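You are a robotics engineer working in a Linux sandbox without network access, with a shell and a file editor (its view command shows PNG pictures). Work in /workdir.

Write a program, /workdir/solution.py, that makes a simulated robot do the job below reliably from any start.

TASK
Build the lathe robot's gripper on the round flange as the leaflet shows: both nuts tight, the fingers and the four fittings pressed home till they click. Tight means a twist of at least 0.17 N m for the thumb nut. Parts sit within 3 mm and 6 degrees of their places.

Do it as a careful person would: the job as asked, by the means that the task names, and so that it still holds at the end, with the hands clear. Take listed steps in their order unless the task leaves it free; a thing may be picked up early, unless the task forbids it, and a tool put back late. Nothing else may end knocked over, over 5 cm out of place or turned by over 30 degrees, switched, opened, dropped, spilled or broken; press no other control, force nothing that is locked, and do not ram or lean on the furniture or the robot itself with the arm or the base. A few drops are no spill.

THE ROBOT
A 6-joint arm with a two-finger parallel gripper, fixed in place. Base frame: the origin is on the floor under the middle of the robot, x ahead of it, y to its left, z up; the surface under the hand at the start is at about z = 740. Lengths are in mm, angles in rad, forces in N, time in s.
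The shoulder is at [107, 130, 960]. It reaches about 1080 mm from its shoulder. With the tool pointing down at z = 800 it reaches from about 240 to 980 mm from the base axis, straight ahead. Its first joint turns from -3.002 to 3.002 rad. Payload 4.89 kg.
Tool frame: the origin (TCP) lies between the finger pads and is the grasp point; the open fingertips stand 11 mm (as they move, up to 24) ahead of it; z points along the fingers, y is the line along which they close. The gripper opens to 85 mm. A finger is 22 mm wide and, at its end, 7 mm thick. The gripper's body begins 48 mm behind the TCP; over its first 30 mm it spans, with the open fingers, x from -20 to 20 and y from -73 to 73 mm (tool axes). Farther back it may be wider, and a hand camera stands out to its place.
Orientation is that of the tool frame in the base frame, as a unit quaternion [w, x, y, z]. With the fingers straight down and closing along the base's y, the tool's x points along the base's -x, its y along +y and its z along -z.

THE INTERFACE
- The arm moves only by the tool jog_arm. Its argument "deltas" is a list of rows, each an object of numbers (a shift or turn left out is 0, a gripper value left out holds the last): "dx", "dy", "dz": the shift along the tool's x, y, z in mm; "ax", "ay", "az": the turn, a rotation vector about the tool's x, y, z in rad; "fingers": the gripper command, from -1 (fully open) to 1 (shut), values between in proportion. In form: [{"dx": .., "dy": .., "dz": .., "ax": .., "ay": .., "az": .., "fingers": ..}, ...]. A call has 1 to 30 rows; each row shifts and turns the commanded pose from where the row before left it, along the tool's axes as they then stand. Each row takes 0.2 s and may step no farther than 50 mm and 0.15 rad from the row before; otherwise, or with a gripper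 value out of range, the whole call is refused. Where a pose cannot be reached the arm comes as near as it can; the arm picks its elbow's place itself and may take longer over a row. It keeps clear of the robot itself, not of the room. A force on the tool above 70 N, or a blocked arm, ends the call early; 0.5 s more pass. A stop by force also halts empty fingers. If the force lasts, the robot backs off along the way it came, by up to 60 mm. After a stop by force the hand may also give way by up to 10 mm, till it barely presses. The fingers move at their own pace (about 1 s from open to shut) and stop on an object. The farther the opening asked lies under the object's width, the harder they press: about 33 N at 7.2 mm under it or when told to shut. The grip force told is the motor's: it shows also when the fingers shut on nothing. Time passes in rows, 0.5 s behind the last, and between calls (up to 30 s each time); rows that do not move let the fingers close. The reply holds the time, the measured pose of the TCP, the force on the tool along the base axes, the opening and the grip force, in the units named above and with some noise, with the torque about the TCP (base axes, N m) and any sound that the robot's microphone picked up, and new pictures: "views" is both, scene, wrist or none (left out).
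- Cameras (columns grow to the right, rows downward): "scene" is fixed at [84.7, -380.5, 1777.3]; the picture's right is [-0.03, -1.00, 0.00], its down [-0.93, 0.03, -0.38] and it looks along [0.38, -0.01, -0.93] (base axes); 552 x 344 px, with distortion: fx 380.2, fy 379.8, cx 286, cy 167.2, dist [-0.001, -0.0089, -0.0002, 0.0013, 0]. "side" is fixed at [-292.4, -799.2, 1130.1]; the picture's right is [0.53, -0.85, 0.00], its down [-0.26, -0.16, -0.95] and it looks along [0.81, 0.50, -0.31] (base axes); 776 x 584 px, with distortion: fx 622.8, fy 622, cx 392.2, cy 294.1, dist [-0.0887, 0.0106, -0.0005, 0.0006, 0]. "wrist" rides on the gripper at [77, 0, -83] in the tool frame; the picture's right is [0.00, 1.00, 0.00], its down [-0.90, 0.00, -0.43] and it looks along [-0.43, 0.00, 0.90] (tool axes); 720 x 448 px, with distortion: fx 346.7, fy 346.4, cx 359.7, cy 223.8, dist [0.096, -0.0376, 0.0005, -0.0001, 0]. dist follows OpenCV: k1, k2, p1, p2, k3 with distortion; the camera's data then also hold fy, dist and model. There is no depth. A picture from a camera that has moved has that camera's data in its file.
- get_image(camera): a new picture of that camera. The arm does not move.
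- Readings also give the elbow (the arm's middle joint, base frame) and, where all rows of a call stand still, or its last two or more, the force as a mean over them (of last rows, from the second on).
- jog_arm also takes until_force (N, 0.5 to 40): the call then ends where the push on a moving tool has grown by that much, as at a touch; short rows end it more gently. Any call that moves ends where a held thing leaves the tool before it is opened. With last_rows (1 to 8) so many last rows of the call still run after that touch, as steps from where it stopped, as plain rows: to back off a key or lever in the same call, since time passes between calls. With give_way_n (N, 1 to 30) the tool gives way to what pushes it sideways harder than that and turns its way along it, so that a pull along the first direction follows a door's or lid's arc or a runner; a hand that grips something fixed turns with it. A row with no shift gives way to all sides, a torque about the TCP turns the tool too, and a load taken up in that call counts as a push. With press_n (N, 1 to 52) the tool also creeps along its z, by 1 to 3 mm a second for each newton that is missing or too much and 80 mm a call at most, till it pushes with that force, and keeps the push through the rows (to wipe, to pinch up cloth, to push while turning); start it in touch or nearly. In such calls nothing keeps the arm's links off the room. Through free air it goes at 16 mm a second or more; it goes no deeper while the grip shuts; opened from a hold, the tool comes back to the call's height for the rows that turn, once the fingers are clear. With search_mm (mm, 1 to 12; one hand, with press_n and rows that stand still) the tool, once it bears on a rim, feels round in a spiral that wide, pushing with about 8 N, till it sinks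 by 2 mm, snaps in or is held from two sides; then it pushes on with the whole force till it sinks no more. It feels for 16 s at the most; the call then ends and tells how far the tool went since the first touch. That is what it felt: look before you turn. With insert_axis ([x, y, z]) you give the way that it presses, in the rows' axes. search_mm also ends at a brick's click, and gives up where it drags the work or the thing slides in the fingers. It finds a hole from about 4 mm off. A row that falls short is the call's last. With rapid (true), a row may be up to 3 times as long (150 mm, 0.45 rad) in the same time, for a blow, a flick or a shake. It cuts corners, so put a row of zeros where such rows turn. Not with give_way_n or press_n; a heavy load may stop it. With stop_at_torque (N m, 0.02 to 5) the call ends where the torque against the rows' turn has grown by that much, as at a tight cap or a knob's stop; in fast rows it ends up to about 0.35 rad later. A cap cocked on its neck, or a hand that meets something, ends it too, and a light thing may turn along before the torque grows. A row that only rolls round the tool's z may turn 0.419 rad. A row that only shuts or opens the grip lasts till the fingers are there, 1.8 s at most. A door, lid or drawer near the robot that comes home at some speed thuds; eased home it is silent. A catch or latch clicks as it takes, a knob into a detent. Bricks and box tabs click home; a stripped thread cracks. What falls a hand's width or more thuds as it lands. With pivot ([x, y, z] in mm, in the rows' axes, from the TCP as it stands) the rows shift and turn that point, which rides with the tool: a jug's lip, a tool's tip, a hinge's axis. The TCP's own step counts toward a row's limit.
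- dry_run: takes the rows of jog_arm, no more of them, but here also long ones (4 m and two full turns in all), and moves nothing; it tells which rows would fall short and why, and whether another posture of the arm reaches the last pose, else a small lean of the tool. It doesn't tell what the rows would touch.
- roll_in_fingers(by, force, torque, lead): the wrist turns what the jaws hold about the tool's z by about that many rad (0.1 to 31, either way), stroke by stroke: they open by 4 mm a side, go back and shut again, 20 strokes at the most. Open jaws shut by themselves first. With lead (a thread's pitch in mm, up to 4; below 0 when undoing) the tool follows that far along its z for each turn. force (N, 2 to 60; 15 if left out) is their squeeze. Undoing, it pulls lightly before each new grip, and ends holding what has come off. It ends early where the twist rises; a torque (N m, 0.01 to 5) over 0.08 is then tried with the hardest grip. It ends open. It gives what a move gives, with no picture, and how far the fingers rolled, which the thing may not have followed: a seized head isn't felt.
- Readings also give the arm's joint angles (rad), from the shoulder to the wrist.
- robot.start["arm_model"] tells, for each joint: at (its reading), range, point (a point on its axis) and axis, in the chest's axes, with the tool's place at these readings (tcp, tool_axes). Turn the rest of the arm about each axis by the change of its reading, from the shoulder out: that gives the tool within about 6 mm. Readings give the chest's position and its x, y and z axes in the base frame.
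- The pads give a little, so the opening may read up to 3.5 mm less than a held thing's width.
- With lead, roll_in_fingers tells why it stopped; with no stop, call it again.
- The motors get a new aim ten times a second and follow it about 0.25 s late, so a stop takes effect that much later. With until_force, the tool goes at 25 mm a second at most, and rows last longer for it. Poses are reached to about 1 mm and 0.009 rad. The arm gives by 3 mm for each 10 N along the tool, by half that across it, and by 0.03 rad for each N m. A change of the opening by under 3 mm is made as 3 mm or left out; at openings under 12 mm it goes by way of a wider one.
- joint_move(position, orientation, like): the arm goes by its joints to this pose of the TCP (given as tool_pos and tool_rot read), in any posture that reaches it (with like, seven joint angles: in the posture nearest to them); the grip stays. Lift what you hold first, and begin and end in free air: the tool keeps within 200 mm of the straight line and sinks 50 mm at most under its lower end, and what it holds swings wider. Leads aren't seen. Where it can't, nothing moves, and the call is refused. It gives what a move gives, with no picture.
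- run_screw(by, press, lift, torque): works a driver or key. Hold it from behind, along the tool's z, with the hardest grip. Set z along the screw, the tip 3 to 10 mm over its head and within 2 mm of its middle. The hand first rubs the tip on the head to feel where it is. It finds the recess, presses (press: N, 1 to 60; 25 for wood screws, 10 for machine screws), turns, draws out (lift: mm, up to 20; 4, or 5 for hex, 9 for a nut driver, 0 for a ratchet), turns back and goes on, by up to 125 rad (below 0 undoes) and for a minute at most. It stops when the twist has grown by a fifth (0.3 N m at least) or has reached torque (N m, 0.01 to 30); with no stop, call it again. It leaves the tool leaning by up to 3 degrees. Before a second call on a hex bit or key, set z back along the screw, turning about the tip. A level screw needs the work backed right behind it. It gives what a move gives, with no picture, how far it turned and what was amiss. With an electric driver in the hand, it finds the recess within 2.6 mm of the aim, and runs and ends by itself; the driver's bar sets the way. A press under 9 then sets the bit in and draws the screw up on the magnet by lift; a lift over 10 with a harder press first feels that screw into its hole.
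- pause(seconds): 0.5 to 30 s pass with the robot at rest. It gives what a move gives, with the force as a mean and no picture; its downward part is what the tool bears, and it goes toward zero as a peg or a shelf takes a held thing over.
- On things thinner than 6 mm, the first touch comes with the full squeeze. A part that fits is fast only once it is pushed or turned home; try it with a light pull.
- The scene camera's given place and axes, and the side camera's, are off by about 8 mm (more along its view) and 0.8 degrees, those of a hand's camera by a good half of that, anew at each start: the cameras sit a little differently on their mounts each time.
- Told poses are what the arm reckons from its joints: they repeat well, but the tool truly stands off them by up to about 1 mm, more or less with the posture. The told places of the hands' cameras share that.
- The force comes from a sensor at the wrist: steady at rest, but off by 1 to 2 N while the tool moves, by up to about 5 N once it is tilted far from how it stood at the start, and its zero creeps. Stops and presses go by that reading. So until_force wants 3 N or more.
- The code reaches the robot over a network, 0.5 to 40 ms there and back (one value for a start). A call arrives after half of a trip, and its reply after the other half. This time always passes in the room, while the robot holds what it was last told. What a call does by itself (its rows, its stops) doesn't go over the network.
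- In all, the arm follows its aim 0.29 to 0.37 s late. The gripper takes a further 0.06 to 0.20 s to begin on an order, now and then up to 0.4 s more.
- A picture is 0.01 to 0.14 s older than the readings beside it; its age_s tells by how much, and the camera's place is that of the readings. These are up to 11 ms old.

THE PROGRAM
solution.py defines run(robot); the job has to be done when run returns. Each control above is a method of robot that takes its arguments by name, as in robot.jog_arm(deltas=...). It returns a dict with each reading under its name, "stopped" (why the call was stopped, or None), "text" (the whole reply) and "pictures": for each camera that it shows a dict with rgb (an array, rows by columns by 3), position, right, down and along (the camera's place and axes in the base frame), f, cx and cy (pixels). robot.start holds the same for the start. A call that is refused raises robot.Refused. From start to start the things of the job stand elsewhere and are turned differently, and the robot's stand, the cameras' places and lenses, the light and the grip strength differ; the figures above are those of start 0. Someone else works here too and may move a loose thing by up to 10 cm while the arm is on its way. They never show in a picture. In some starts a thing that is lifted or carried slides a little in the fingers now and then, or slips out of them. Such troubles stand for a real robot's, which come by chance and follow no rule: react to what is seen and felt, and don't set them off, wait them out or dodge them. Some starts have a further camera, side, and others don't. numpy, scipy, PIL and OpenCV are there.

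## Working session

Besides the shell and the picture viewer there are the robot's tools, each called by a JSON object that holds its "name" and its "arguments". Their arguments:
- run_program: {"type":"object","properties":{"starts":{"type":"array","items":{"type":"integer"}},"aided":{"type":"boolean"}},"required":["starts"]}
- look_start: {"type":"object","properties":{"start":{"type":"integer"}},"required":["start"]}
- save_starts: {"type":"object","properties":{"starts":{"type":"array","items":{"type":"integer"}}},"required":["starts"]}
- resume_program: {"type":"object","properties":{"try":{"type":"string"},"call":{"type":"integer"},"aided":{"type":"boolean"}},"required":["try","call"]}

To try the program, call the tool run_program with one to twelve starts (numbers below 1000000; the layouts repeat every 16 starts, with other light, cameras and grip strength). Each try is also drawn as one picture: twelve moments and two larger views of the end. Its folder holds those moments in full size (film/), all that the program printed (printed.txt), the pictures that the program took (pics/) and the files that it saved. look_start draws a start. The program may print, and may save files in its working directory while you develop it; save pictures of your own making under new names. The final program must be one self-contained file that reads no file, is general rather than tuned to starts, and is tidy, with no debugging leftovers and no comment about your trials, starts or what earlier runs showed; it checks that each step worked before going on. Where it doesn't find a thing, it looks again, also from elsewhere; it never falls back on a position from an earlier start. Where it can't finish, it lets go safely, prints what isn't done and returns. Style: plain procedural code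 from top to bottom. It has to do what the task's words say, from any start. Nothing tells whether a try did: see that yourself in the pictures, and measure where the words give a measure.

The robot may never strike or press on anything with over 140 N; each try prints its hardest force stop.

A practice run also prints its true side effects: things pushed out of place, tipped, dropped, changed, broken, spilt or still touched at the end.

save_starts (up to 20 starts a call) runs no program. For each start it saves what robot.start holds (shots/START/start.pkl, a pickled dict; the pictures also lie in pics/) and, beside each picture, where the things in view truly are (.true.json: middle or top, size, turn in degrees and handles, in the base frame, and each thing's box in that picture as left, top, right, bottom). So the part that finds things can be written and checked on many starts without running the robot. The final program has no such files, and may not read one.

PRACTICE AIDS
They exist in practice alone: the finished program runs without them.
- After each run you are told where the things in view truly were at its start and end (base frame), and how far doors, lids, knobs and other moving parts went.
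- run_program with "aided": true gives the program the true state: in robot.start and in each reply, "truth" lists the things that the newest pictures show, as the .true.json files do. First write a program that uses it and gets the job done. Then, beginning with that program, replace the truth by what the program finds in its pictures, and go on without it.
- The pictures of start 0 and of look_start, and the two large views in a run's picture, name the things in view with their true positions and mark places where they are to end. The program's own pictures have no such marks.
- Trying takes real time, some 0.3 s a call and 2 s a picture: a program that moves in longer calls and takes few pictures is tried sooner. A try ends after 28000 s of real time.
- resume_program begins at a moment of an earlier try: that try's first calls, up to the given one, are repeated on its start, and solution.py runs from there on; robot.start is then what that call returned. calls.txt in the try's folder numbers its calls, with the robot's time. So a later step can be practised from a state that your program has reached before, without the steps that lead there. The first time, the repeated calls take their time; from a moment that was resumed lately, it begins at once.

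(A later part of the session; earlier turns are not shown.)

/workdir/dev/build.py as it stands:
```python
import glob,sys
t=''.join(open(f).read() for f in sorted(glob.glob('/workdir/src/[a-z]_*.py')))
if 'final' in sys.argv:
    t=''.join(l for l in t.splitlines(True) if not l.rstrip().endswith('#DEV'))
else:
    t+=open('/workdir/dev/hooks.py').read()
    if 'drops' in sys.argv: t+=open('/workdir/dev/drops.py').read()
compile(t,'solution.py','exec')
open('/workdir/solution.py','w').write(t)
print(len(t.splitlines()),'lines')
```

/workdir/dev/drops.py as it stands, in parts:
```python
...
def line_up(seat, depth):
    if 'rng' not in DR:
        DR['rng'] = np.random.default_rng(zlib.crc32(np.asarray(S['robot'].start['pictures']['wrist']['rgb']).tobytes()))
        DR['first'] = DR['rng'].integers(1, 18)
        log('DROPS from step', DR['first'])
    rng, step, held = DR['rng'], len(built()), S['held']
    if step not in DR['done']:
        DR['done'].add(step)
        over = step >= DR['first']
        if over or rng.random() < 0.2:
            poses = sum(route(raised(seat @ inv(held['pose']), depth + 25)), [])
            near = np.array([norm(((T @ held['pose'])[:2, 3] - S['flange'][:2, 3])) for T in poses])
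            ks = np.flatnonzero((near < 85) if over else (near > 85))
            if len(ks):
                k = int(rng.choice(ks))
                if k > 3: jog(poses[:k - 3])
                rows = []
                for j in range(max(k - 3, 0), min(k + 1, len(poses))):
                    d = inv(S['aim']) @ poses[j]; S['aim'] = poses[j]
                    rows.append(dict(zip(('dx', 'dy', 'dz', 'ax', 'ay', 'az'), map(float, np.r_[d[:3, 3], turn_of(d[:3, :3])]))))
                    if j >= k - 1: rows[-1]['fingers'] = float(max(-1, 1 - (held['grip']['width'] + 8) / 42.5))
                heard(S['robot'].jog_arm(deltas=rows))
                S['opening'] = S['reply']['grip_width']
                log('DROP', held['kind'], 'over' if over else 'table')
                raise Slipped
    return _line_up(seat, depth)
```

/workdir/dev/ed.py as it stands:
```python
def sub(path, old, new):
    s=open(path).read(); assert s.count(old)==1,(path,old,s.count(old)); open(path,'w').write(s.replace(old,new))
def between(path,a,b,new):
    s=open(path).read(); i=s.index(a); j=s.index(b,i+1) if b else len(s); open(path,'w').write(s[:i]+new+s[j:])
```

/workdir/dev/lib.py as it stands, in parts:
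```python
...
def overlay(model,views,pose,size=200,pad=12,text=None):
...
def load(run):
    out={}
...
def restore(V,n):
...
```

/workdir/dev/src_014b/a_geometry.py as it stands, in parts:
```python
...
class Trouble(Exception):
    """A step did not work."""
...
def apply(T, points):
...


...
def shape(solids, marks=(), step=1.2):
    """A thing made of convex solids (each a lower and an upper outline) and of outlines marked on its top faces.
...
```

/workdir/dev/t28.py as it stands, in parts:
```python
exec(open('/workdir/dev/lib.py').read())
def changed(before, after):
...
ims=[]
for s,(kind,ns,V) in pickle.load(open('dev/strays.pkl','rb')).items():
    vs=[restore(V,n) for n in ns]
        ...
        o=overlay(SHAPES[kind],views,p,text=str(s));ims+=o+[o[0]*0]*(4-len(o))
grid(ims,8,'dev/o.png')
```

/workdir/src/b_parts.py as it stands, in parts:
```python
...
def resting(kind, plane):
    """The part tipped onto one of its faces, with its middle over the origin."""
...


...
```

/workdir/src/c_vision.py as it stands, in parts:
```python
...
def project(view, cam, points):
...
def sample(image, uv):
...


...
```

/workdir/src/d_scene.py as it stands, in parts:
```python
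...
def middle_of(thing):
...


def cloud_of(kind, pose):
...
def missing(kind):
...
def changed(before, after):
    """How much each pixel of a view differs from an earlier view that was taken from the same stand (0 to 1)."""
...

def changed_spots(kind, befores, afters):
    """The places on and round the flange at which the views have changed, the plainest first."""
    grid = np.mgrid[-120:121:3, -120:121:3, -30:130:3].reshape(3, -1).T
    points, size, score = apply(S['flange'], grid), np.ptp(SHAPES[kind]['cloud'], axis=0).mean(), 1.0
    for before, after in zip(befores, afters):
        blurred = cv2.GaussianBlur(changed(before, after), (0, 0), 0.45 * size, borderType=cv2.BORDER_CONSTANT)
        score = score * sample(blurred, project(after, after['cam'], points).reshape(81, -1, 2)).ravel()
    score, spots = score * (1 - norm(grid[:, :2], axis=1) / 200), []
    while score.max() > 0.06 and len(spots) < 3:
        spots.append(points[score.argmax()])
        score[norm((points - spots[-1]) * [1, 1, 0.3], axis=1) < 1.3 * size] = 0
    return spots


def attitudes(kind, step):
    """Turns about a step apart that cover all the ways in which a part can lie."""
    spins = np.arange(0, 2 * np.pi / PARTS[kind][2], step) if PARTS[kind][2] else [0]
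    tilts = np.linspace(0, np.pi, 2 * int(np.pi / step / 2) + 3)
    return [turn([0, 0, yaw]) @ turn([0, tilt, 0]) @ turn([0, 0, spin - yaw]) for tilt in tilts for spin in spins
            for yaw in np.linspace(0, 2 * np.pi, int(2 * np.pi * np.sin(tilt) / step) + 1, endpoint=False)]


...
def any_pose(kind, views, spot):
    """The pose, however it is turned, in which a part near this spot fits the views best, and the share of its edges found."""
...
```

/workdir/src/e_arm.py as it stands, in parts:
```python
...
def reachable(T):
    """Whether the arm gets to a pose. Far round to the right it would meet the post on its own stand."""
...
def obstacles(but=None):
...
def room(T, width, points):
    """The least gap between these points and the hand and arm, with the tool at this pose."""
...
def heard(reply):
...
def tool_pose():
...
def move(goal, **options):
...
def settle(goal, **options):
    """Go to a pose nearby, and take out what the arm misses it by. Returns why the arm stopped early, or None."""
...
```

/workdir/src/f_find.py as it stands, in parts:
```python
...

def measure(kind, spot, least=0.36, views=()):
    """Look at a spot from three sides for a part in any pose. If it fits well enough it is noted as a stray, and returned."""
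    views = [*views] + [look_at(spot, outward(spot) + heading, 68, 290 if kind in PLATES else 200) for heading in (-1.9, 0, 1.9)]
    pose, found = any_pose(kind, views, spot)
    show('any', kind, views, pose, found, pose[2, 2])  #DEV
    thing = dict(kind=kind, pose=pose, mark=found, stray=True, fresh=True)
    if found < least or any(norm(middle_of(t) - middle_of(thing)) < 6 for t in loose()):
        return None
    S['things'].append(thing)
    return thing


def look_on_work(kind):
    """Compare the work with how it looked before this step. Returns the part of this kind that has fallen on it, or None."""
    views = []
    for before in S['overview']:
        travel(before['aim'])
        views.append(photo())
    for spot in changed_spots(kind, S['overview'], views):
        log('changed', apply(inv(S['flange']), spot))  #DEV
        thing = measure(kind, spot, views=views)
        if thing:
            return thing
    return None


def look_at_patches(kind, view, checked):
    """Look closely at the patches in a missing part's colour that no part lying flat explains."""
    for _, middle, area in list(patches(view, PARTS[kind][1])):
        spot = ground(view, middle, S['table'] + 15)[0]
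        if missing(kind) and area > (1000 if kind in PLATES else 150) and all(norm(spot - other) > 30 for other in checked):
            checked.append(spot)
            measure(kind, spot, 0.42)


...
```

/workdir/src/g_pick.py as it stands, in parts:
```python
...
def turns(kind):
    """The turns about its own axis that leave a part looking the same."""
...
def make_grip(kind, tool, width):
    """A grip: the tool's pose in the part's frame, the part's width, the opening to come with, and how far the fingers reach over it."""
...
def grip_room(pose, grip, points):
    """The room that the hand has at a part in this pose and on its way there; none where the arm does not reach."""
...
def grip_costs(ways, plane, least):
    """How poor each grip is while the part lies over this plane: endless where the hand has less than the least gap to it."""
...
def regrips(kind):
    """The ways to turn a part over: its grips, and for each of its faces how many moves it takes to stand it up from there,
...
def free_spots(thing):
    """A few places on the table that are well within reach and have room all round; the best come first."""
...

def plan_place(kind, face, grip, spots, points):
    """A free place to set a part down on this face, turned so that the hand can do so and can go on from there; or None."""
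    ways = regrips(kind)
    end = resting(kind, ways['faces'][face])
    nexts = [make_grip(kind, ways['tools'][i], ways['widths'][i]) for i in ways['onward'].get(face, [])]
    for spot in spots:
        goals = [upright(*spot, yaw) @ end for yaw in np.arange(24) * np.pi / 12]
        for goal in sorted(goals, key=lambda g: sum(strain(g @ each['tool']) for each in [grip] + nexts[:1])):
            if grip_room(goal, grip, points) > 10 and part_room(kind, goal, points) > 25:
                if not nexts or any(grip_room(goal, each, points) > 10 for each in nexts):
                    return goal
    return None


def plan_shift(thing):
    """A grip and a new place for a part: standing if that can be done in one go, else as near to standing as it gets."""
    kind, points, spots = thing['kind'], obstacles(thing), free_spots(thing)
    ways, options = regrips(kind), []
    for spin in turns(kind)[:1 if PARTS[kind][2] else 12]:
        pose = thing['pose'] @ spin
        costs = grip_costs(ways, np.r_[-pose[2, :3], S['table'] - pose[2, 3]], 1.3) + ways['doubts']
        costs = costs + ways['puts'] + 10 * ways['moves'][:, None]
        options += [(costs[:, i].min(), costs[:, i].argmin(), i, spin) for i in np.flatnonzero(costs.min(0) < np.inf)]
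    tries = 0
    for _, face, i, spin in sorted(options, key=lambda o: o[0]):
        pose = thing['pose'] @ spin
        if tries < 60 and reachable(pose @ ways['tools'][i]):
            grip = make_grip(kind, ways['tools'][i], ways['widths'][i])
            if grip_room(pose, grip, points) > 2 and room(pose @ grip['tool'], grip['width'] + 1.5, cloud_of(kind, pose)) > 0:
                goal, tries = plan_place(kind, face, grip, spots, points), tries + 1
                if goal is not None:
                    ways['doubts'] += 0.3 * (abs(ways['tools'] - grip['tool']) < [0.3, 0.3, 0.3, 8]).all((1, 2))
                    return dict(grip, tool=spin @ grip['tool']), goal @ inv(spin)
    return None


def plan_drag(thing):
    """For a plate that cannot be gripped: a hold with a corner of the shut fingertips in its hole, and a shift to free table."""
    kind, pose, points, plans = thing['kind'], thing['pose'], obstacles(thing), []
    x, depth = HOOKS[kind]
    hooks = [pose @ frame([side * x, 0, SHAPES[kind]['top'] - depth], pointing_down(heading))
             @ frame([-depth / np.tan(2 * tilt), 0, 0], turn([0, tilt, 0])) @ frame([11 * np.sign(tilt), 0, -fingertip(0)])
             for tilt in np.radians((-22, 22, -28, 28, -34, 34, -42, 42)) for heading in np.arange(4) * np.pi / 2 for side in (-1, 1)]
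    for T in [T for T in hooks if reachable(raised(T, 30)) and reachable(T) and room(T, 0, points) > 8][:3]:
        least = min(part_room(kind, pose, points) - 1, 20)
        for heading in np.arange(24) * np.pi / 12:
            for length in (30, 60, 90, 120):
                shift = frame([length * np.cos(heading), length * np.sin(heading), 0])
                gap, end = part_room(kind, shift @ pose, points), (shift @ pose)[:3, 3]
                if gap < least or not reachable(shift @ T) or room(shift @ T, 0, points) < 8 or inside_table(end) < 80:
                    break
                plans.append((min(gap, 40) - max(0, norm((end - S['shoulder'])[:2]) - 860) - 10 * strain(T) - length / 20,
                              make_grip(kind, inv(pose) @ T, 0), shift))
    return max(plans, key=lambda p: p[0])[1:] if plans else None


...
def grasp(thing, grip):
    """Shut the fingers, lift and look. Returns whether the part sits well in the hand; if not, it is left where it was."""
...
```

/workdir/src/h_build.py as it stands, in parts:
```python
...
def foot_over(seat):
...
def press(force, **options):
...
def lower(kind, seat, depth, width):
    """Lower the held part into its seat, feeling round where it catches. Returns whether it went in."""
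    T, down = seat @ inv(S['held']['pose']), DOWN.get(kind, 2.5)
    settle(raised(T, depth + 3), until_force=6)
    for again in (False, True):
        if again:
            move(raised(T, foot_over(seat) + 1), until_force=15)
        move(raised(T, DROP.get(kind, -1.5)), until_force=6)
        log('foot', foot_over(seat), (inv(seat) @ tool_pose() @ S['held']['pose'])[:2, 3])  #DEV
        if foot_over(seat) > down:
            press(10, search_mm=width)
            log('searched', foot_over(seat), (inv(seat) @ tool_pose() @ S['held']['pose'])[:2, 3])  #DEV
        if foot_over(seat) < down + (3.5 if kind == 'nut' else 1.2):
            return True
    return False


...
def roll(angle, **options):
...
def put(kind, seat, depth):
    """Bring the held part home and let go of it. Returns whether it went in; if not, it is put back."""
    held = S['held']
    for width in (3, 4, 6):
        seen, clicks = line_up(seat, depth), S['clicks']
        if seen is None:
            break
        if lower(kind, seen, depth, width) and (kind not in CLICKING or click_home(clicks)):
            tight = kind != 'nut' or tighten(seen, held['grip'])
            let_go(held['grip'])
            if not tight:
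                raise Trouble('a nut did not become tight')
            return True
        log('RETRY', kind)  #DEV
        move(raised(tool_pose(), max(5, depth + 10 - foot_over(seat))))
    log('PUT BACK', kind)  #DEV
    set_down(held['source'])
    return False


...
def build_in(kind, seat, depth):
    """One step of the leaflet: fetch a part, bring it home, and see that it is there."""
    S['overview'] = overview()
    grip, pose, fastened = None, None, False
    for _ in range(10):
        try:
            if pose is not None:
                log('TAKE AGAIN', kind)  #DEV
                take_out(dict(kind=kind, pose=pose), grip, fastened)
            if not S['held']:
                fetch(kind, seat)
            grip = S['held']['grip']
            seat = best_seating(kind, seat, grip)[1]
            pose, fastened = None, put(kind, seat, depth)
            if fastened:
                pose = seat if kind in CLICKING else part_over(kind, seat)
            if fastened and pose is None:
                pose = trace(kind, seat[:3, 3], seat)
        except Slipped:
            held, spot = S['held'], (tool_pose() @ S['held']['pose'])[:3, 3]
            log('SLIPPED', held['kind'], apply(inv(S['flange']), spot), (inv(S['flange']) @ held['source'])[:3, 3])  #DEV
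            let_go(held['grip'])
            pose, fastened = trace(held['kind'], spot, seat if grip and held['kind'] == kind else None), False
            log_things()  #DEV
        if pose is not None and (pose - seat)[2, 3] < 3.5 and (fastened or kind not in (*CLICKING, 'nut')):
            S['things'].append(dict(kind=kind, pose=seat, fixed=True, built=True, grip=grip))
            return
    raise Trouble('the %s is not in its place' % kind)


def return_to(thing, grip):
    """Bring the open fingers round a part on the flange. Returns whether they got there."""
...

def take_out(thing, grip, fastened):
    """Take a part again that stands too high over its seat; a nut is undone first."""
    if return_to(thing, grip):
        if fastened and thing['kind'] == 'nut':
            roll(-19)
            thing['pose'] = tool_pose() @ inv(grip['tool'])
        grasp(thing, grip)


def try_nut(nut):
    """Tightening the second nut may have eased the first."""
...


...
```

{"name": "resume_program", "arguments": {"try": "017_start71", "call": 443}}

```text
start 71: the program ran to its end; ended at 660 s after 6 calls; force stops 0; side effects: tg nut1 is still touched; picture: runs/018_start71/film.png
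truly, at the start (base frame, mm): coil spring middle [706.0, -270.0, 747.0], turned 41.0 degrees; cylinder housing middle [1023.0, -275.0, 755.0], turned 87.0 degrees; piston middle [668.0, -210.0, 758.0], turned 132.0 degrees; jaw guide middle [812.0, 62.0, 752.0], turned 94.0 degrees; brass wedge middle [909.0, -82.0, 748.0], turned 87.0 degrees; cover plate middle [726.0, -83.0, 744.0], turned 17.0 degrees; sliding jaw middle [479.0, -375.0, 761.0], turned -73.0 degrees; grip pad middle [625.0, -501.0, 756.0], turned 99.0 degrees; sliding jaw middle [438.0, -328.0, 761.0], turned -119.0 degrees; grip pad middle [372.0, -358.0, 756.0], turned -107.0 degrees; gripper finger middle [494.0, -148.0, 764.0], turned -126.0 degrees; thumb nut middle [540.0, -647.0, 756.0], turned -167.0 degrees; gripper finger middle [313.0, -626.0, 764.0], turned 101.0 degrees; thumb nut middle [309.0, -370.0, 756.0], turned 30.0 degrees; red air valve middle [593.0, -465.0, 760.0], turned 98.0 degrees; brass nozzle middle [500.0, -525.0, 784.0], turned -135.0 degrees
truly, at the end (base frame, mm): coil spring middle [594.0, -310.0, 783.0], turned -167.0 degrees; cylinder housing middle [594.0, -311.0, 791.0], turned -135.0 degrees; piston middle [594.0, -311.0, 808.0], turned 147.0 degrees; jaw guide middle [594.0, -311.0, 818.0], turned -135.0 degrees; brass wedge middle [594.0, -311.0, 820.0], turned -136.0 degrees; cover plate middle [594.0, -311.0, 834.0], turned 45.0 degrees; sliding jaw middle [578.0, -326.0, 833.0], turned -135.0 degrees; grip pad middle [625.0, -501.0, 756.0], turned 99.0 degrees; sliding jaw middle [609.0, -296.0, 833.0], turned 45.0 degrees; grip pad middle [372.0, -358.0, 756.0], turned -107.0 degrees; gripper finger middle [494.0, -148.0, 764.0], turned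 -126.0 degrees; thumb nut middle [540.0, -647.0, 756.0], turned -167.0 degrees; gripper finger middle [313.0, -626.0, 764.0], turned 101.0 degrees; thumb nut middle [557.0, -348.0, 860.0], turned -15.0 degrees; red air valve middle [535.0, -297.0, 783.0], turned 100.0 degrees; brass nozzle middle [653.0, -325.0, 802.0], turned -121.0 degrees
655.0 [557.2, -346.7, 890.3] [3.0, -1.2, -2.8] [0.1, -0.24, 0.04] 21.3 stopped in row 1: the force on the tool changed by as much as was asked; the commanded pose now lies on the row's line, as far along as the tool got
656.1 [556.2, -346.6, 894.2] [1.8, 0.1, 0.3] [0.02, -0.09, 0.01] 21.3 None
657.1 [557.0, -346.5, 892.4] [1.4, -0.1, -1.3] [0.01, -0.27, 0.02] 21.3 stopped in row 1: the force on the tool changed by as much as was asked; the commanded pose now lies on the row's line, as far along as the tool got
659.7 [557.1, -347.1, 889.0] [2.0, 2.1, 9.0] [-0.02, -0.15, 0.04] 21.3 None
```

```bash
cd /workdir && grep -h -B3 -A3 "^searched" runs/01[3457]_start*/log.txt | grep -B5 -A1 "fingers rolled" | cut -c1-200 | head -30; grep -n "roll_in" runs/017_start64/calls.txt; grep "fingers rolled" runs/017_start64/log.txt | cut -c1-200; cat > solution.py <<'E'
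import numpy as np, cv2
def run(robot):
    def say(r): print(r['t'], r['tool_pos'], r['wrist_force'], r['grip_width'], r['grip_force'], r['stopped'], [l for l in r['text'].splitlines() if 'roll' in l or 'stroke' in l])
    say(robot.start)
    for i in range(3): say(robot.roll_in_fingers(by=-31, force=15, lead=-1))
    say(robot.jog_arm(deltas=[dict(fingers=1)]))
    say(robot.jog_arm(deltas=[dict(dz=-30)], until_force=15))
E
```

```text
--
    518.0 [ 557.4 -348.5  893.4] [0.0, 0.3, 0.4] 21.7 stopped in row 1: the force on the tool changed by as much a 
foot 11.4 [-0.13  0.19]
    525.1 [ 556.9 -347.9  887.6] [-0.9, 0.1, 0.6] 21.1 stopped in row 10: it sank and bears again, or is held from  the tool went since the first touch: [-0.2, 0.1, -0.4]
searched 5.6 [ 0.49 -0.11]
    587.3 [ 557.  -347.9  884.9] [-1.1, -0.2, 0.4] 32.5  fingers rolled: 17.104 | strokes: 6
    648.1 [ 556.8 -347.8  882.8] [-0.9, 0.0, 0.1] 32.5  fingers rolled: 15.708 | strokes: 6
    683.2 [ 557.1 -348.1  882.4] [-1.1, -0.2, 0.2] 32.5 the twist at the wrist rose to the torque asked for fingers rolled: 5.306 | strokes: 4
--
--
--
    540.6 [ 486.6 -417.1  893.2] [-0.5, 0.2, 0.2] 22.1 stopped in row 1: the force on the tool changed by as much a 
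foot 10.7 [0.44 0.78]
    549.9 [ 488.1 -418.7  887.8] [-1.6, 1.5, 1.0] 22.1 stopped in row 10: it sank and bears again, or is held from  the tool went since the first touch: [1.5, -1.2, -0.7]
searched 5.3 [1.66 0.51]
    613.9 [ 486.7 -418.4  885.3] [-0.2, -0.4, 0.5] 34.0  fingers rolled: 17.279 | strokes: 7
    677.2 [ 487.2 -419.   883.3] [0.0, -0.1, 0.6] 33.6  fingers rolled: 15.708 | strokes: 6
    713.4 [ 486.9 -418.1  882.5] [0.1, -0.1, 0.2] 32.8 the twist at the wrist rose to the torque asked for fingers rolled: 5.271 | strokes: 4
--
--
--
    841.5 [ 631.9 -416.5  893.1] [-1.7, -1.6, 0.0] 21.6 stopped in row 1: the force on the tool changed by as much a 
foot 11.0 [ 0.14 -0.31]
    847.2 [ 631.  -415.9  887.6] [-2.3, -1.2, 0.9] 21.6 stopped in row 10: it sank and bears again, or is held from  the tool went since the first touch: [-0.5, 0.4, -4.9]
searched 5.51 [-1.36 -1.14]
    910.6 [ 631.1 -415.9  886.1] [-0.8, -1.7, -0.4] 32.5  fingers rolled: 17.104 | strokes: 6
    973.7 [ 631.2 -416.1  882.2] [-0.8, -1.2, -0.1] 32.5  fingers rolled: 15.708 | strokes: 6
    1010.2 [ 630.8 -416.3  881.1] [-0.5, -1.5, 0.1] 32.5 the twist at the wrist rose to the torque asked for fingers rolled: 5.288 | strokes: 4
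--
403:403 601.4 s roll_in_fingers
404:404 664.2 s roll_in_fingers
405:405 700.6 s roll_in_fingers
431:431 790.7 s roll_in_fingers
432:432 853.0 s roll_in_fingers
433:433 889.1 s roll_in_fingers
442:442 909.2 s roll_in_fingers
    601.4 [ 451.8 -384.   885.6] [-1.4, -0.7, -0.3] 32.8  fingers rolled: 17.279 | strokes: 7
    664.2 [ 451.2 -383.6  884.8] [-1.2, 0.0, 0.3] 33.5  fingers rolled: 15.708 | strokes: 6
    700.6 [ 451.  -383.5  884.5] [-1.1, -1.0, 0.4] 32.5 the twist at the wrist rose to the torque asked for fingers rolled: 5.288 | strokes: 4
    790.7 [ 524.3 -309.6  887.6] [0.0, -0.8, -0.7] 32.5  fingers rolled: 17.104 | strokes: 6
    853.0 [ 524.9 -310.   885.6] [-1.0, -1.1, 0.7] 32.5  fingers rolled: 15.708 | strokes: 6
    889.1 [ 524.7 -309.9  884.8] [-1.2, -1.4, 0.1] 32.8 the twist at the wrist rose to the torque asked for fingers rolled: 5.288 | strokes: 4
    909.2 [ 451.4 -383.3  882.3] [-2.2, -0.3, 0.4] 33.5 the twist at the wrist rose to the torque asked for fingers rolled: 0.0 | strokes: 2
```

{"name": "resume_program", "arguments": {"try": "017_start64", "call": 405}}

```text
start 64: the program ran to its end; ended at 927 s after 5 calls; force stops 0; side effects: tg nut0 is still touched; picture: runs/019_start64/film.png
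truly, at the start (base frame, mm): coil spring middle [528.0, -80.0, 747.0], turned -7.0 degrees; cylinder housing middle [425.0, -221.0, 755.0], turned -149.0 degrees; piston middle [775.0, -152.0, 758.0], turned -176.0 degrees; jaw guide middle [615.0, -212.0, 752.0], turned 60.0 degrees; brass wedge middle [757.0, -222.0, 748.0], turned 81.0 degrees; cover plate middle [652.0, 4.0, 744.0], turned -56.0 degrees; sliding jaw middle [592.0, -337.0, 761.0], turned 31.0 degrees; grip pad middle [361.0, -371.0, 756.0], turned 38.0 degrees; sliding jaw middle [309.0, -510.0, 761.0], turned -20.0 degrees; grip pad middle [127.0, -534.0, 756.0], turned -129.0 degrees; gripper finger middle [400.0, -697.0, 764.0], turned 105.0 degrees; thumb nut middle [409.0, -419.0, 756.0], turned 38.0 degrees; gripper finger middle [330.0, -695.0, 764.0], turned -152.0 degrees; thumb nut middle [224.0, -561.0, 756.0], turned -13.0 degrees; red air valve middle [407.0, -607.0, 760.0], turned -120.0 degrees; brass nozzle middle [394.0, -560.0, 784.0], turned -135.0 degrees
truly, at the end (base frame, mm): coil spring middle [488.0, -346.0, 783.0], turned -52.0 degrees; cylinder housing middle [488.0, -346.0, 791.0], turned 45.0 degrees; piston middle [488.0, -346.0, 808.0], turned 140.0 degrees; jaw guide middle [488.0, -346.0, 818.0], turned 45.0 degrees; brass wedge middle [488.0, -346.0, 820.0], turned 43.0 degrees; cover plate middle [488.0, -346.0, 834.0], turned -135.0 degrees; sliding jaw middle [473.0, -361.0, 833.0], turned -135.0 degrees; grip pad middle [361.0, -371.0, 756.0], turned 38.0 degrees; sliding jaw middle [503.0, -331.0, 833.0], turned 45.0 degrees; grip pad middle [127.0, -534.0, 756.0], turned -129.0 degrees; gripper finger middle [400.0, -697.0, 764.0], turned 105.0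 degrees; thumb nut middle [451.0, -383.0, 860.0], turned 91.0 degrees; gripper finger middle [330.0, -695.0, 764.0], turned -152.0 degrees; thumb nut middle [224.0, -561.0, 756.0], turned -13.0 degrees; red air valve middle [429.0, -332.0, 783.0], turned -121.0 degrees; brass nozzle middle [547.0, -361.0, 802.0], turned -102.0 degrees
700.6 [451.0, -383.3, 884.5] [-1.1, -1.0, 0.4] 32.5 0.1 the twist at the wrist rose to the torque asked for ['fingers rolled: 5.288', 'strokes: 4']
776.6 [451.4, -384.2, 886.3] [-1.3, 0.3, -0.4] 32.5 0.0 None ['fingers rolled: -15.9', 'strokes: 7']
839.4 [451.4, -383.8, 888.8] [-1.4, -0.9, -1.2] 32.5 0.1 None ['fingers rolled: -12.566', 'strokes: 5']
924.7 [451.5, -383.8, 891.8] [-1.5, -0.6, -0.4] 32.5 0.1 None ['fingers rolled: -13.893', 'strokes: 7']
925.9 [451.5, -383.7, 891.9] [-1.5, -0.2, -0.3] 21.2 35.1 None []
927.1 [451.6, -383.8, 892.0] [-1.6, -0.3, -0.9] 21.2 36.0 stopped in row 1: the force on the tool changed by as much as was asked; the commanded pose now lies on the row's line, as far along as the tool got []
```

```bash
cd /workdir && export OMP_NUM_THREADS=1 OPENBLAS_NUM_THREADS=1 && cat > /tmp/e.py <<'E'
exec(open('dev/ed.py').read())
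between('src/d_scene.py','def changed_spots(','def attitudes','''def changed_spots(kind, befores, afters):
    """The places on and round the flange that have changed in both of two views, the plainest first."""
    grid = np.moveaxis(np.mgrid[-150:151:3, -150:151:3, -30:130:3], 0, -1)
    points, size = apply(S['flange'], grid.reshape(-1, 3)), np.ptp(SHAPES[kind]['cloud'], axis=0).max()
    changes = [sample(changed(before, after), project(after, after['cam'], points).reshape(len(grid), -1, 2)).reshape(grid.shape[:3])
               for before, after in zip(befores, afters)]
    both, either = (cv2.GaussianBlur(pick(*changes), (0, 0), size / 9, borderType=cv2.BORDER_CONSTANT) for pick in (np.minimum, np.maximum))
    score, spots = ((both / (either + 0.05)) ** 2 * np.sqrt(both) * (1 - norm(grid[..., :2], axis=3) / 200)).ravel(), []
    while score.max() > 0.04 and len(spots) < 3:
        spots.append(points[score.argmax()])
        log('changed', apply(inv(S['flange']), spots[-1]), score.max())  #DEV
        score[norm((points - spots[-1]) * [1, 1, 0.3], axis=1) < size] = 0
    return spots


''')
sub('src/f_find.py','''        log('changed', apply(inv(S['flange']), spot))  #DEV
''','''        log('work', kind, [v['n'] for v in S['overview'] + views])  #DEV
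''')
sub('src/h_build.py','''        if foot_over(seat) > down:
''','''        if kind == 'nut':
            press(10)
            move(tool_pose())
        if foot_over(seat) > down:
''')
sub('src/h_build.py','''            if not tight:
                raise Trouble('a nut did not become tight')
            return True
''','''            return tight
''')
sub('src/h_build.py','''Returns whether it went in; if not, it is put back."""''','''Returns whether it is fast; one that does not go in is put back."""''')
sub('src/h_build.py',"            if fastened and pose is None:\n","            if pose is None and missing(kind):\n")
sub('src/h_build.py',"grip, fastened)\n            if not","grip)\n            if not")
sub('src/h_build.py',"    grip, pose, fastened = None, None, False\n","    grip, pose = None, None\n")
between('src/h_build.py','def take_out(','def try_nut','''def take_out(thing, grip):
    """Take a part again that is not home in its seat; a nut is undone first."""
    if return_to(thing, grip):
        for _ in range(6 if thing['kind'] == 'nut' else 0):
            stopped = roll(-31)
            thing['pose'] = tool_pose() @ inv(grip['tool'])
            if stopped or S['reply']['grip_force'] > 5:
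                break
        grasp(thing, grip)


''')
E
python /tmp/e.py; cat > dev/t27b.py <<'E'
exec(open('/workdir/dev/lib.py').read())
import re
out=pickle.load(open('dev/strays.pkl','rb'))
for d in sorted(glob.glob('runs/017_start*')):
    L=open(d+'/log.txt').read().splitlines();V=None;ph=[];k=0
    for i,l in enumerate(L):
        if l.startswith('STEP'): kind=l[5:];first=len(ph)
        if l.startswith('photo'): ph.append(int(l[6:]))
        if l.startswith('changed') and L[i-1].startswith('photo'):
            V=V or load(d[5:]);ns=ph[first:first+2]+ph[-2:]+[ph[-1]+j for j in (1,2,3)]
            k+=1;out[d[-2:]+'.%d'%k]=(kind,ns,{n:V[n] for n in ns})
pickle.dump(out,open('dev/strays.pkl','wb'))
E
python dev/t27b.py; cat > dev/t29.py <<'E'
exec(open('/workdir/dev/lib.py').read())
def log(*a): print('    ',*a)
for s,(kind,ns,V) in pickle.load(open('dev/strays.pkl','rb')).items():
    vs=[restore(V,n) for n in ns];print(s,kind,ns[2])
    sp=changed_spots(kind,vs[:2],vs[2:4])
    if sp and str(s) in sys.argv:
        p,f=any_pose(kind,vs[2:4]+vs[-3:],sp[0])
        print('   ->',apply(inv(S['flange']),middle_of(dict(kind=kind,pose=p))),(inv(S['flange'])@p)[:3,2],round(f,2))
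E
python dev/t29.py 75.1 66.2 73.1
```

```text
49 wedge 91
     changed [-39. -12.  57.] 0.5928185867726171
     changed [-39.  12.  54.] 0.1631593458082677
     changed [-60. -24.  57.] 0.10735952412329006
52 red valve 40
     changed [ -6. -45.   3.] 0.3672424413548361
     changed [ 33. -45.   3.] 0.07641992760980652
58 finger 195
     changed [-27. -12.  72.] 0.1363950210429032
     changed [-30.  33.   6.] 0.09949504862248733
61 wedge 84
     changed [-21.  -6.  54.] 0.5714880228961464
     changed [ 3. -6. 42.] 0.11247601235654968
     changed [-33.  15.  54.] 0.08324065589587679
57 spring 67
     changed [ 0.  0. 18.] 0.34640443325042725
     changed [-105.   -3.  -24.] 0.20804020827376496
     changed [-117.  -21.  -24.] 0.1181689511015498
54 pad 242
56 housing 84
     changed [  15. -105.  -15.] 0.053327400406600826
66.1 spring 50
     changed [-6. 42.  9.] 0.5067313951513568
     changed [-27.  42.   3.] 0.13847730715825718
     changed [-3. 21.  9.] 0.13669491675257175
66.2 jaw guide 82
     changed [-12. -90. -18.] 0.16570944671937088
   -> [ -17.97 -116.42  -29.14] [-0.14 -0.14  0.98] 0.3
73.1 orange fitting 21
     changed [-87.  63. -27.] 0.2061536651699578
   -> [-97.9   72.12 -28.86] [ 0.96 -0.28  0.03] 0.65
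73.2 pad 147
     changed [126.   0.  60.] 0.18021716594696044
     changed [147.   6. -15.] 0.12855560819628264
     changed [138. -24. -24.] 0.07580843983474816
75.1 cover 109
     changed [ 0.  0. 51.] 0.30642563104629517
   -> [ 0.48 -2.99 74.49] [ 0.   -0.64  0.77] 0.65
76.1 jaw 102
```

```bash
cd /workdir && export OMP_NUM_THREADS=1 OPENBLAS_NUM_THREADS=1 && cat > /tmp/e.py <<'E'
exec(open('dev/ed.py').read())
sub('src/f_find.py','def measure(kind, spot, least=0.36, views=()):','def measure(kind, spot, least=0.42, views=()):')
sub('src/f_find.py','if found < least or any','if found < least + 0.06 * (kind in PLATES) or any')
sub('src/f_find.py','measure(kind, spot, 0.42)','measure(kind, spot)')
E
python /tmp/e.py; cat > dev/t30.py <<'E'
exec(open('/workdir/dev/lib.py').read())
kind,ns,V=pickle.load(open('dev/strays.pkl','rb'))['75.1']
vs=[restore(V,n) for n in ns];t=time.time()
sp=changed_spots(kind,vs[:2],vs[2:4]);p,f=any_pose(kind,vs[2:4]+vs[-3:],sp[0]);print(time.time()-t)
th=dict(kind=kind,pose=p,mark=f,stray=True);S['things'].append(th)
t=time.time();pl=plan_shift(th)
print(pl and (pl[0]['width'],(p@pl[0]['tool'])[2,2],pl[1][2,2]),round(time.time()-t,1))
grid(overlay(SHAPES[kind],vs[2:],p,size=300),5,'dev/o.png')
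pts=obstacles(th);w=regrips(kind)
r=[(round(grip_room(p,make_grip(kind,T,wd),pts),1),round(wd),round((p@T)[2,2],2)) for T,wd in zip(w['tools'],w['widths']) if (p@T)[2,2]<-0.49]
print(len(r),sorted(r)[-12:])
E
python dev/t30.py
```

```text
92.04075646400452
None 9.6
6160 [(np.float64(18.6), 8, np.float64(-0.55)), (np.float64(18.6), 8, np.float64(-0.55)), (np.float64(18.6), 8, np.float64(-0.55)), (np.float64(18.6), 8, np.float64(-0.55)), (np.float64(18.7), 8, np.float64(-0.63)), (np.float64(18.7), 8, np.float64(-0.63)), (np.float64(18.9), 8, np.float64(-0.56)), (np.float64(18.9), 8, np.float64(-0.56)), (np.float64(19.1), 8, np.float64(-0.6)), (np.float64(19.1), 8, np.float64(-0.6)), (np.float64(19.1), 8, np.float64(-0.6)), (np.float64(19.1), 8, np.float64(-0.6))]
```

View /workdir/dev/o.png

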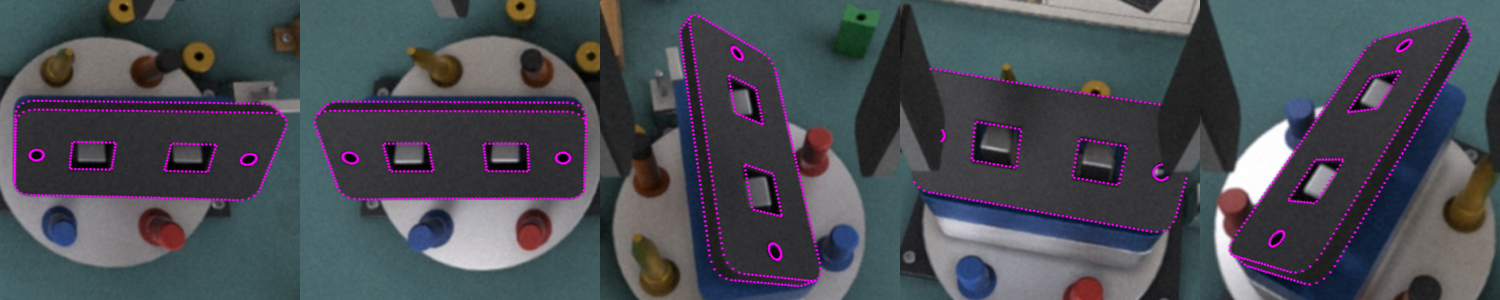

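```bash
cd /workdir && export OMP_NUM_THREADS=1 OPENBLAS_NUM_THREADS=1 && cat > /tmp/e.py <<'E'
exec(open('dev/ed.py').read())
between('src/g_pick.py','def plan_place(','    for spot in spots:','''def plan_place(kind, plane, onward, grip, spots, points):
    """A free place to set a part down on this plane, turned so that the hand can do so and can take it with an onward grip; or None."""
    ways, end = regrips(kind), resting(kind, plane)
    nexts = [make_grip(kind, ways['tools'][i], ways['widths'][i]) for i in onward]
''')
between('src/g_pick.py','def plan_shift(','def plan_drag','''def plan_shift(thing):
    """A grip and a new place for a part: standing if that can be done in one go, else as near to standing as it gets.
    At worst it is set down as it leans now, and left to settle."""
    kind, points, spots = thing['kind'], obstacles(thing), free_spots(thing)
    ways, options = regrips(kind), []
    for spin in turns(kind)[:1 if PARTS[kind][2] else 12]:
        pose = thing['pose'] @ spin
        down = -pose[2, :3]
        planes = np.vstack([ways['faces'], np.r_[down, -(SHAPES[kind]['cloud'] @ down).max()]])
        puts = np.vstack([ways['puts'] + 10 * ways['moves'][:, None], grip_costs(ways, planes[-1], -3) + 50])
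        costs = grip_costs(ways, np.r_[down, S['table'] - pose[2, 3]], 1.3) + ways['doubts'] + puts
        options += [(costs[face, i], face, planes[face], i, spin) for i, face in enumerate(costs.argmin(0)) if costs[face, i] < np.inf]
    tries = {}
    for _, face, plane, i, spin in sorted(options, key=lambda o: o[0]):
        pose = thing['pose'] @ spin
        if tries.get(face, 0) < 30 and reachable(pose @ ways['tools'][i]):
            grip = make_grip(kind, ways['tools'][i], ways['widths'][i])
            if grip_room(pose, grip, points) > 2 and room(pose @ grip['tool'], grip['width'] + 1.5, cloud_of(kind, pose)) > 0:
                goal, tries[face] = plan_place(kind, plane, ways['onward'].get(face, []), grip, spots, points), tries.get(face, 0) + 1
                if goal is not None:
                    ways['doubts'] += 0.3 * (abs(ways['tools'] - grip['tool']) < [0.3, 0.3, 0.3, 8]).all((1, 2))
                    return dict(grip, tool=spin @ grip['tool']), goal @ inv(spin)
    return None


''')
sub('dev/t30.py','pts=obstacles','print(pl and (inv(p)@p@pl[0]["tool"]));sys.exit();pts=obstacles')
E
python /tmp/e.py; python dev/t30.py & (cd dev; python t21.py "jaw,nut,pad,wedge" | cut -c1-150); wait
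```

```text
jaw [1.  0.  0.2] w24/36>40 | w24/26>50 | w24/36>40 | w24/36>40 0.1
jaw [ 0. -1.  0.] w24/50>40 | w24/50>40 | w24/30>60 | w24/50>40 0.1
jaw [0. 1. 0.] w24/30>60 | w24/50>40 | w24/50>40 | w24/50>40 0.1
jaw [-1.  0.  0.] w24/50>40 | w24/50>40 | w24/50>40 | w24/30>60 0.1
jaw [-1.   0.  -0.1] w24/57>40 | w24/57>40 | w24/57>40 | w42/7>0,w24/50>40 0.2
jaw [ 0.  -1.  -0.2] w24/59>40 | w24/59>40 | w42/9>0,w24/50>40 | w24/59>40 0.2
jaw [ 0.   1.  -0.2] w42/9>0,w24/50>40 | w24/59>40 | w24/59>40 | w24/59>40 0.2
jaw [ 1.   0.  -0.3] w24/47>60 | w24/3>3,w24/47>60 | w24/47>60 | w24/47>60 0.2
jaw [ 0.  0. -1.] w24/40>33,w24/47>60 | w24/20>53,w24/47>60 | w24/40>33,w24/47>60 | w24/40>33,w24/47>60 0.3
nut [ 0.7 -0.7  0.2] w22/38>40 | w22/28>50 | w22/38>40 | w22/38>40 0.5
nut [ 0.5 -0.9  0. ] w22/40>50 | w22/40>50 | w22/30>60 | w22/50>40 0.5
nut [ 0.  0. -1.] w14/40>50,w22/40>50 | w14/40>50,w22/40>50 | w14/40>50,w22/40>50 | w14/40>50,w22/40>50 0.9
pad [1. 0. 0.] w26/40>50 | w26/40>50 | w26/40>50 | w26/40>50 0.1
pad [0. 1. 0.] w18/50>40 | w18/50>40 | w18/50>40 | w18/50>40 0.1
pad [-1.  0.  0.] w26/40>50 | w26/40>50 | w26/40>50 | w26/40>50 0.1
wedge [0. 1. 0.] w16/0>0,w24/30>60 | w24/30>60 | w24/30>60 | w24/30>60 0.2
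wedge [ 1.   0.  -0.2] w24/43>60 | w24/3>3,w24/43>60 | w24/43>60 | w24/43>60 0.2
wedge [ 0.  0. -1.] w24/30>47,w24/43>60 | w24/30>47,w24/43>60 | w24/30>47,w24/43>60 | w24/30>47,w24/43>60 0.3
99.87846159934998
(np.float64(7.55000000005), np.float64(-0.6408422855566158), np.float64(0.7676606040274196)) 10.7
[[ -1.    -0.     0.     0.  ]
 [  0.     0.     1.   -26.04]
 [  0.     1.    -0.     3.77]
 [  0.     0.     0.     1.  ]]
```

```bash
cd /workdir && python - <<'E'
exec(open('dev/ed.py').read())
sub('dev/drops.py',"k = int(rng.choice(ks))","k = int(rng.choice(ks[-2:] if over and rng.random() < 0.6 else ks))")
sub('dev/drops.py',"if j >= k - 1:","if j >= k - (k < len(poses) - 2):")
sub('dev/drops.py',"if over or rng.random() < 0.2:","if over:")
sub('dev/drops.py',"rng.integers(1, 18)","rng.integers(0, 15)")
sub('dev/drops.py',"                heard(S['robot']","                rows.append(dict(dx=0.0)); rows.append(dict(dx=0.0))\n                heard(S['robot']")
E
python dev/build.py drops
```

```text
1865 linesTraceback (most recent call last):
  File "<stdin>", line 5, in <module>
  File "<string>", line 2, in sub
AssertionError: ('dev/drops.py', 'rng.integers(1, 18)', 0)
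```

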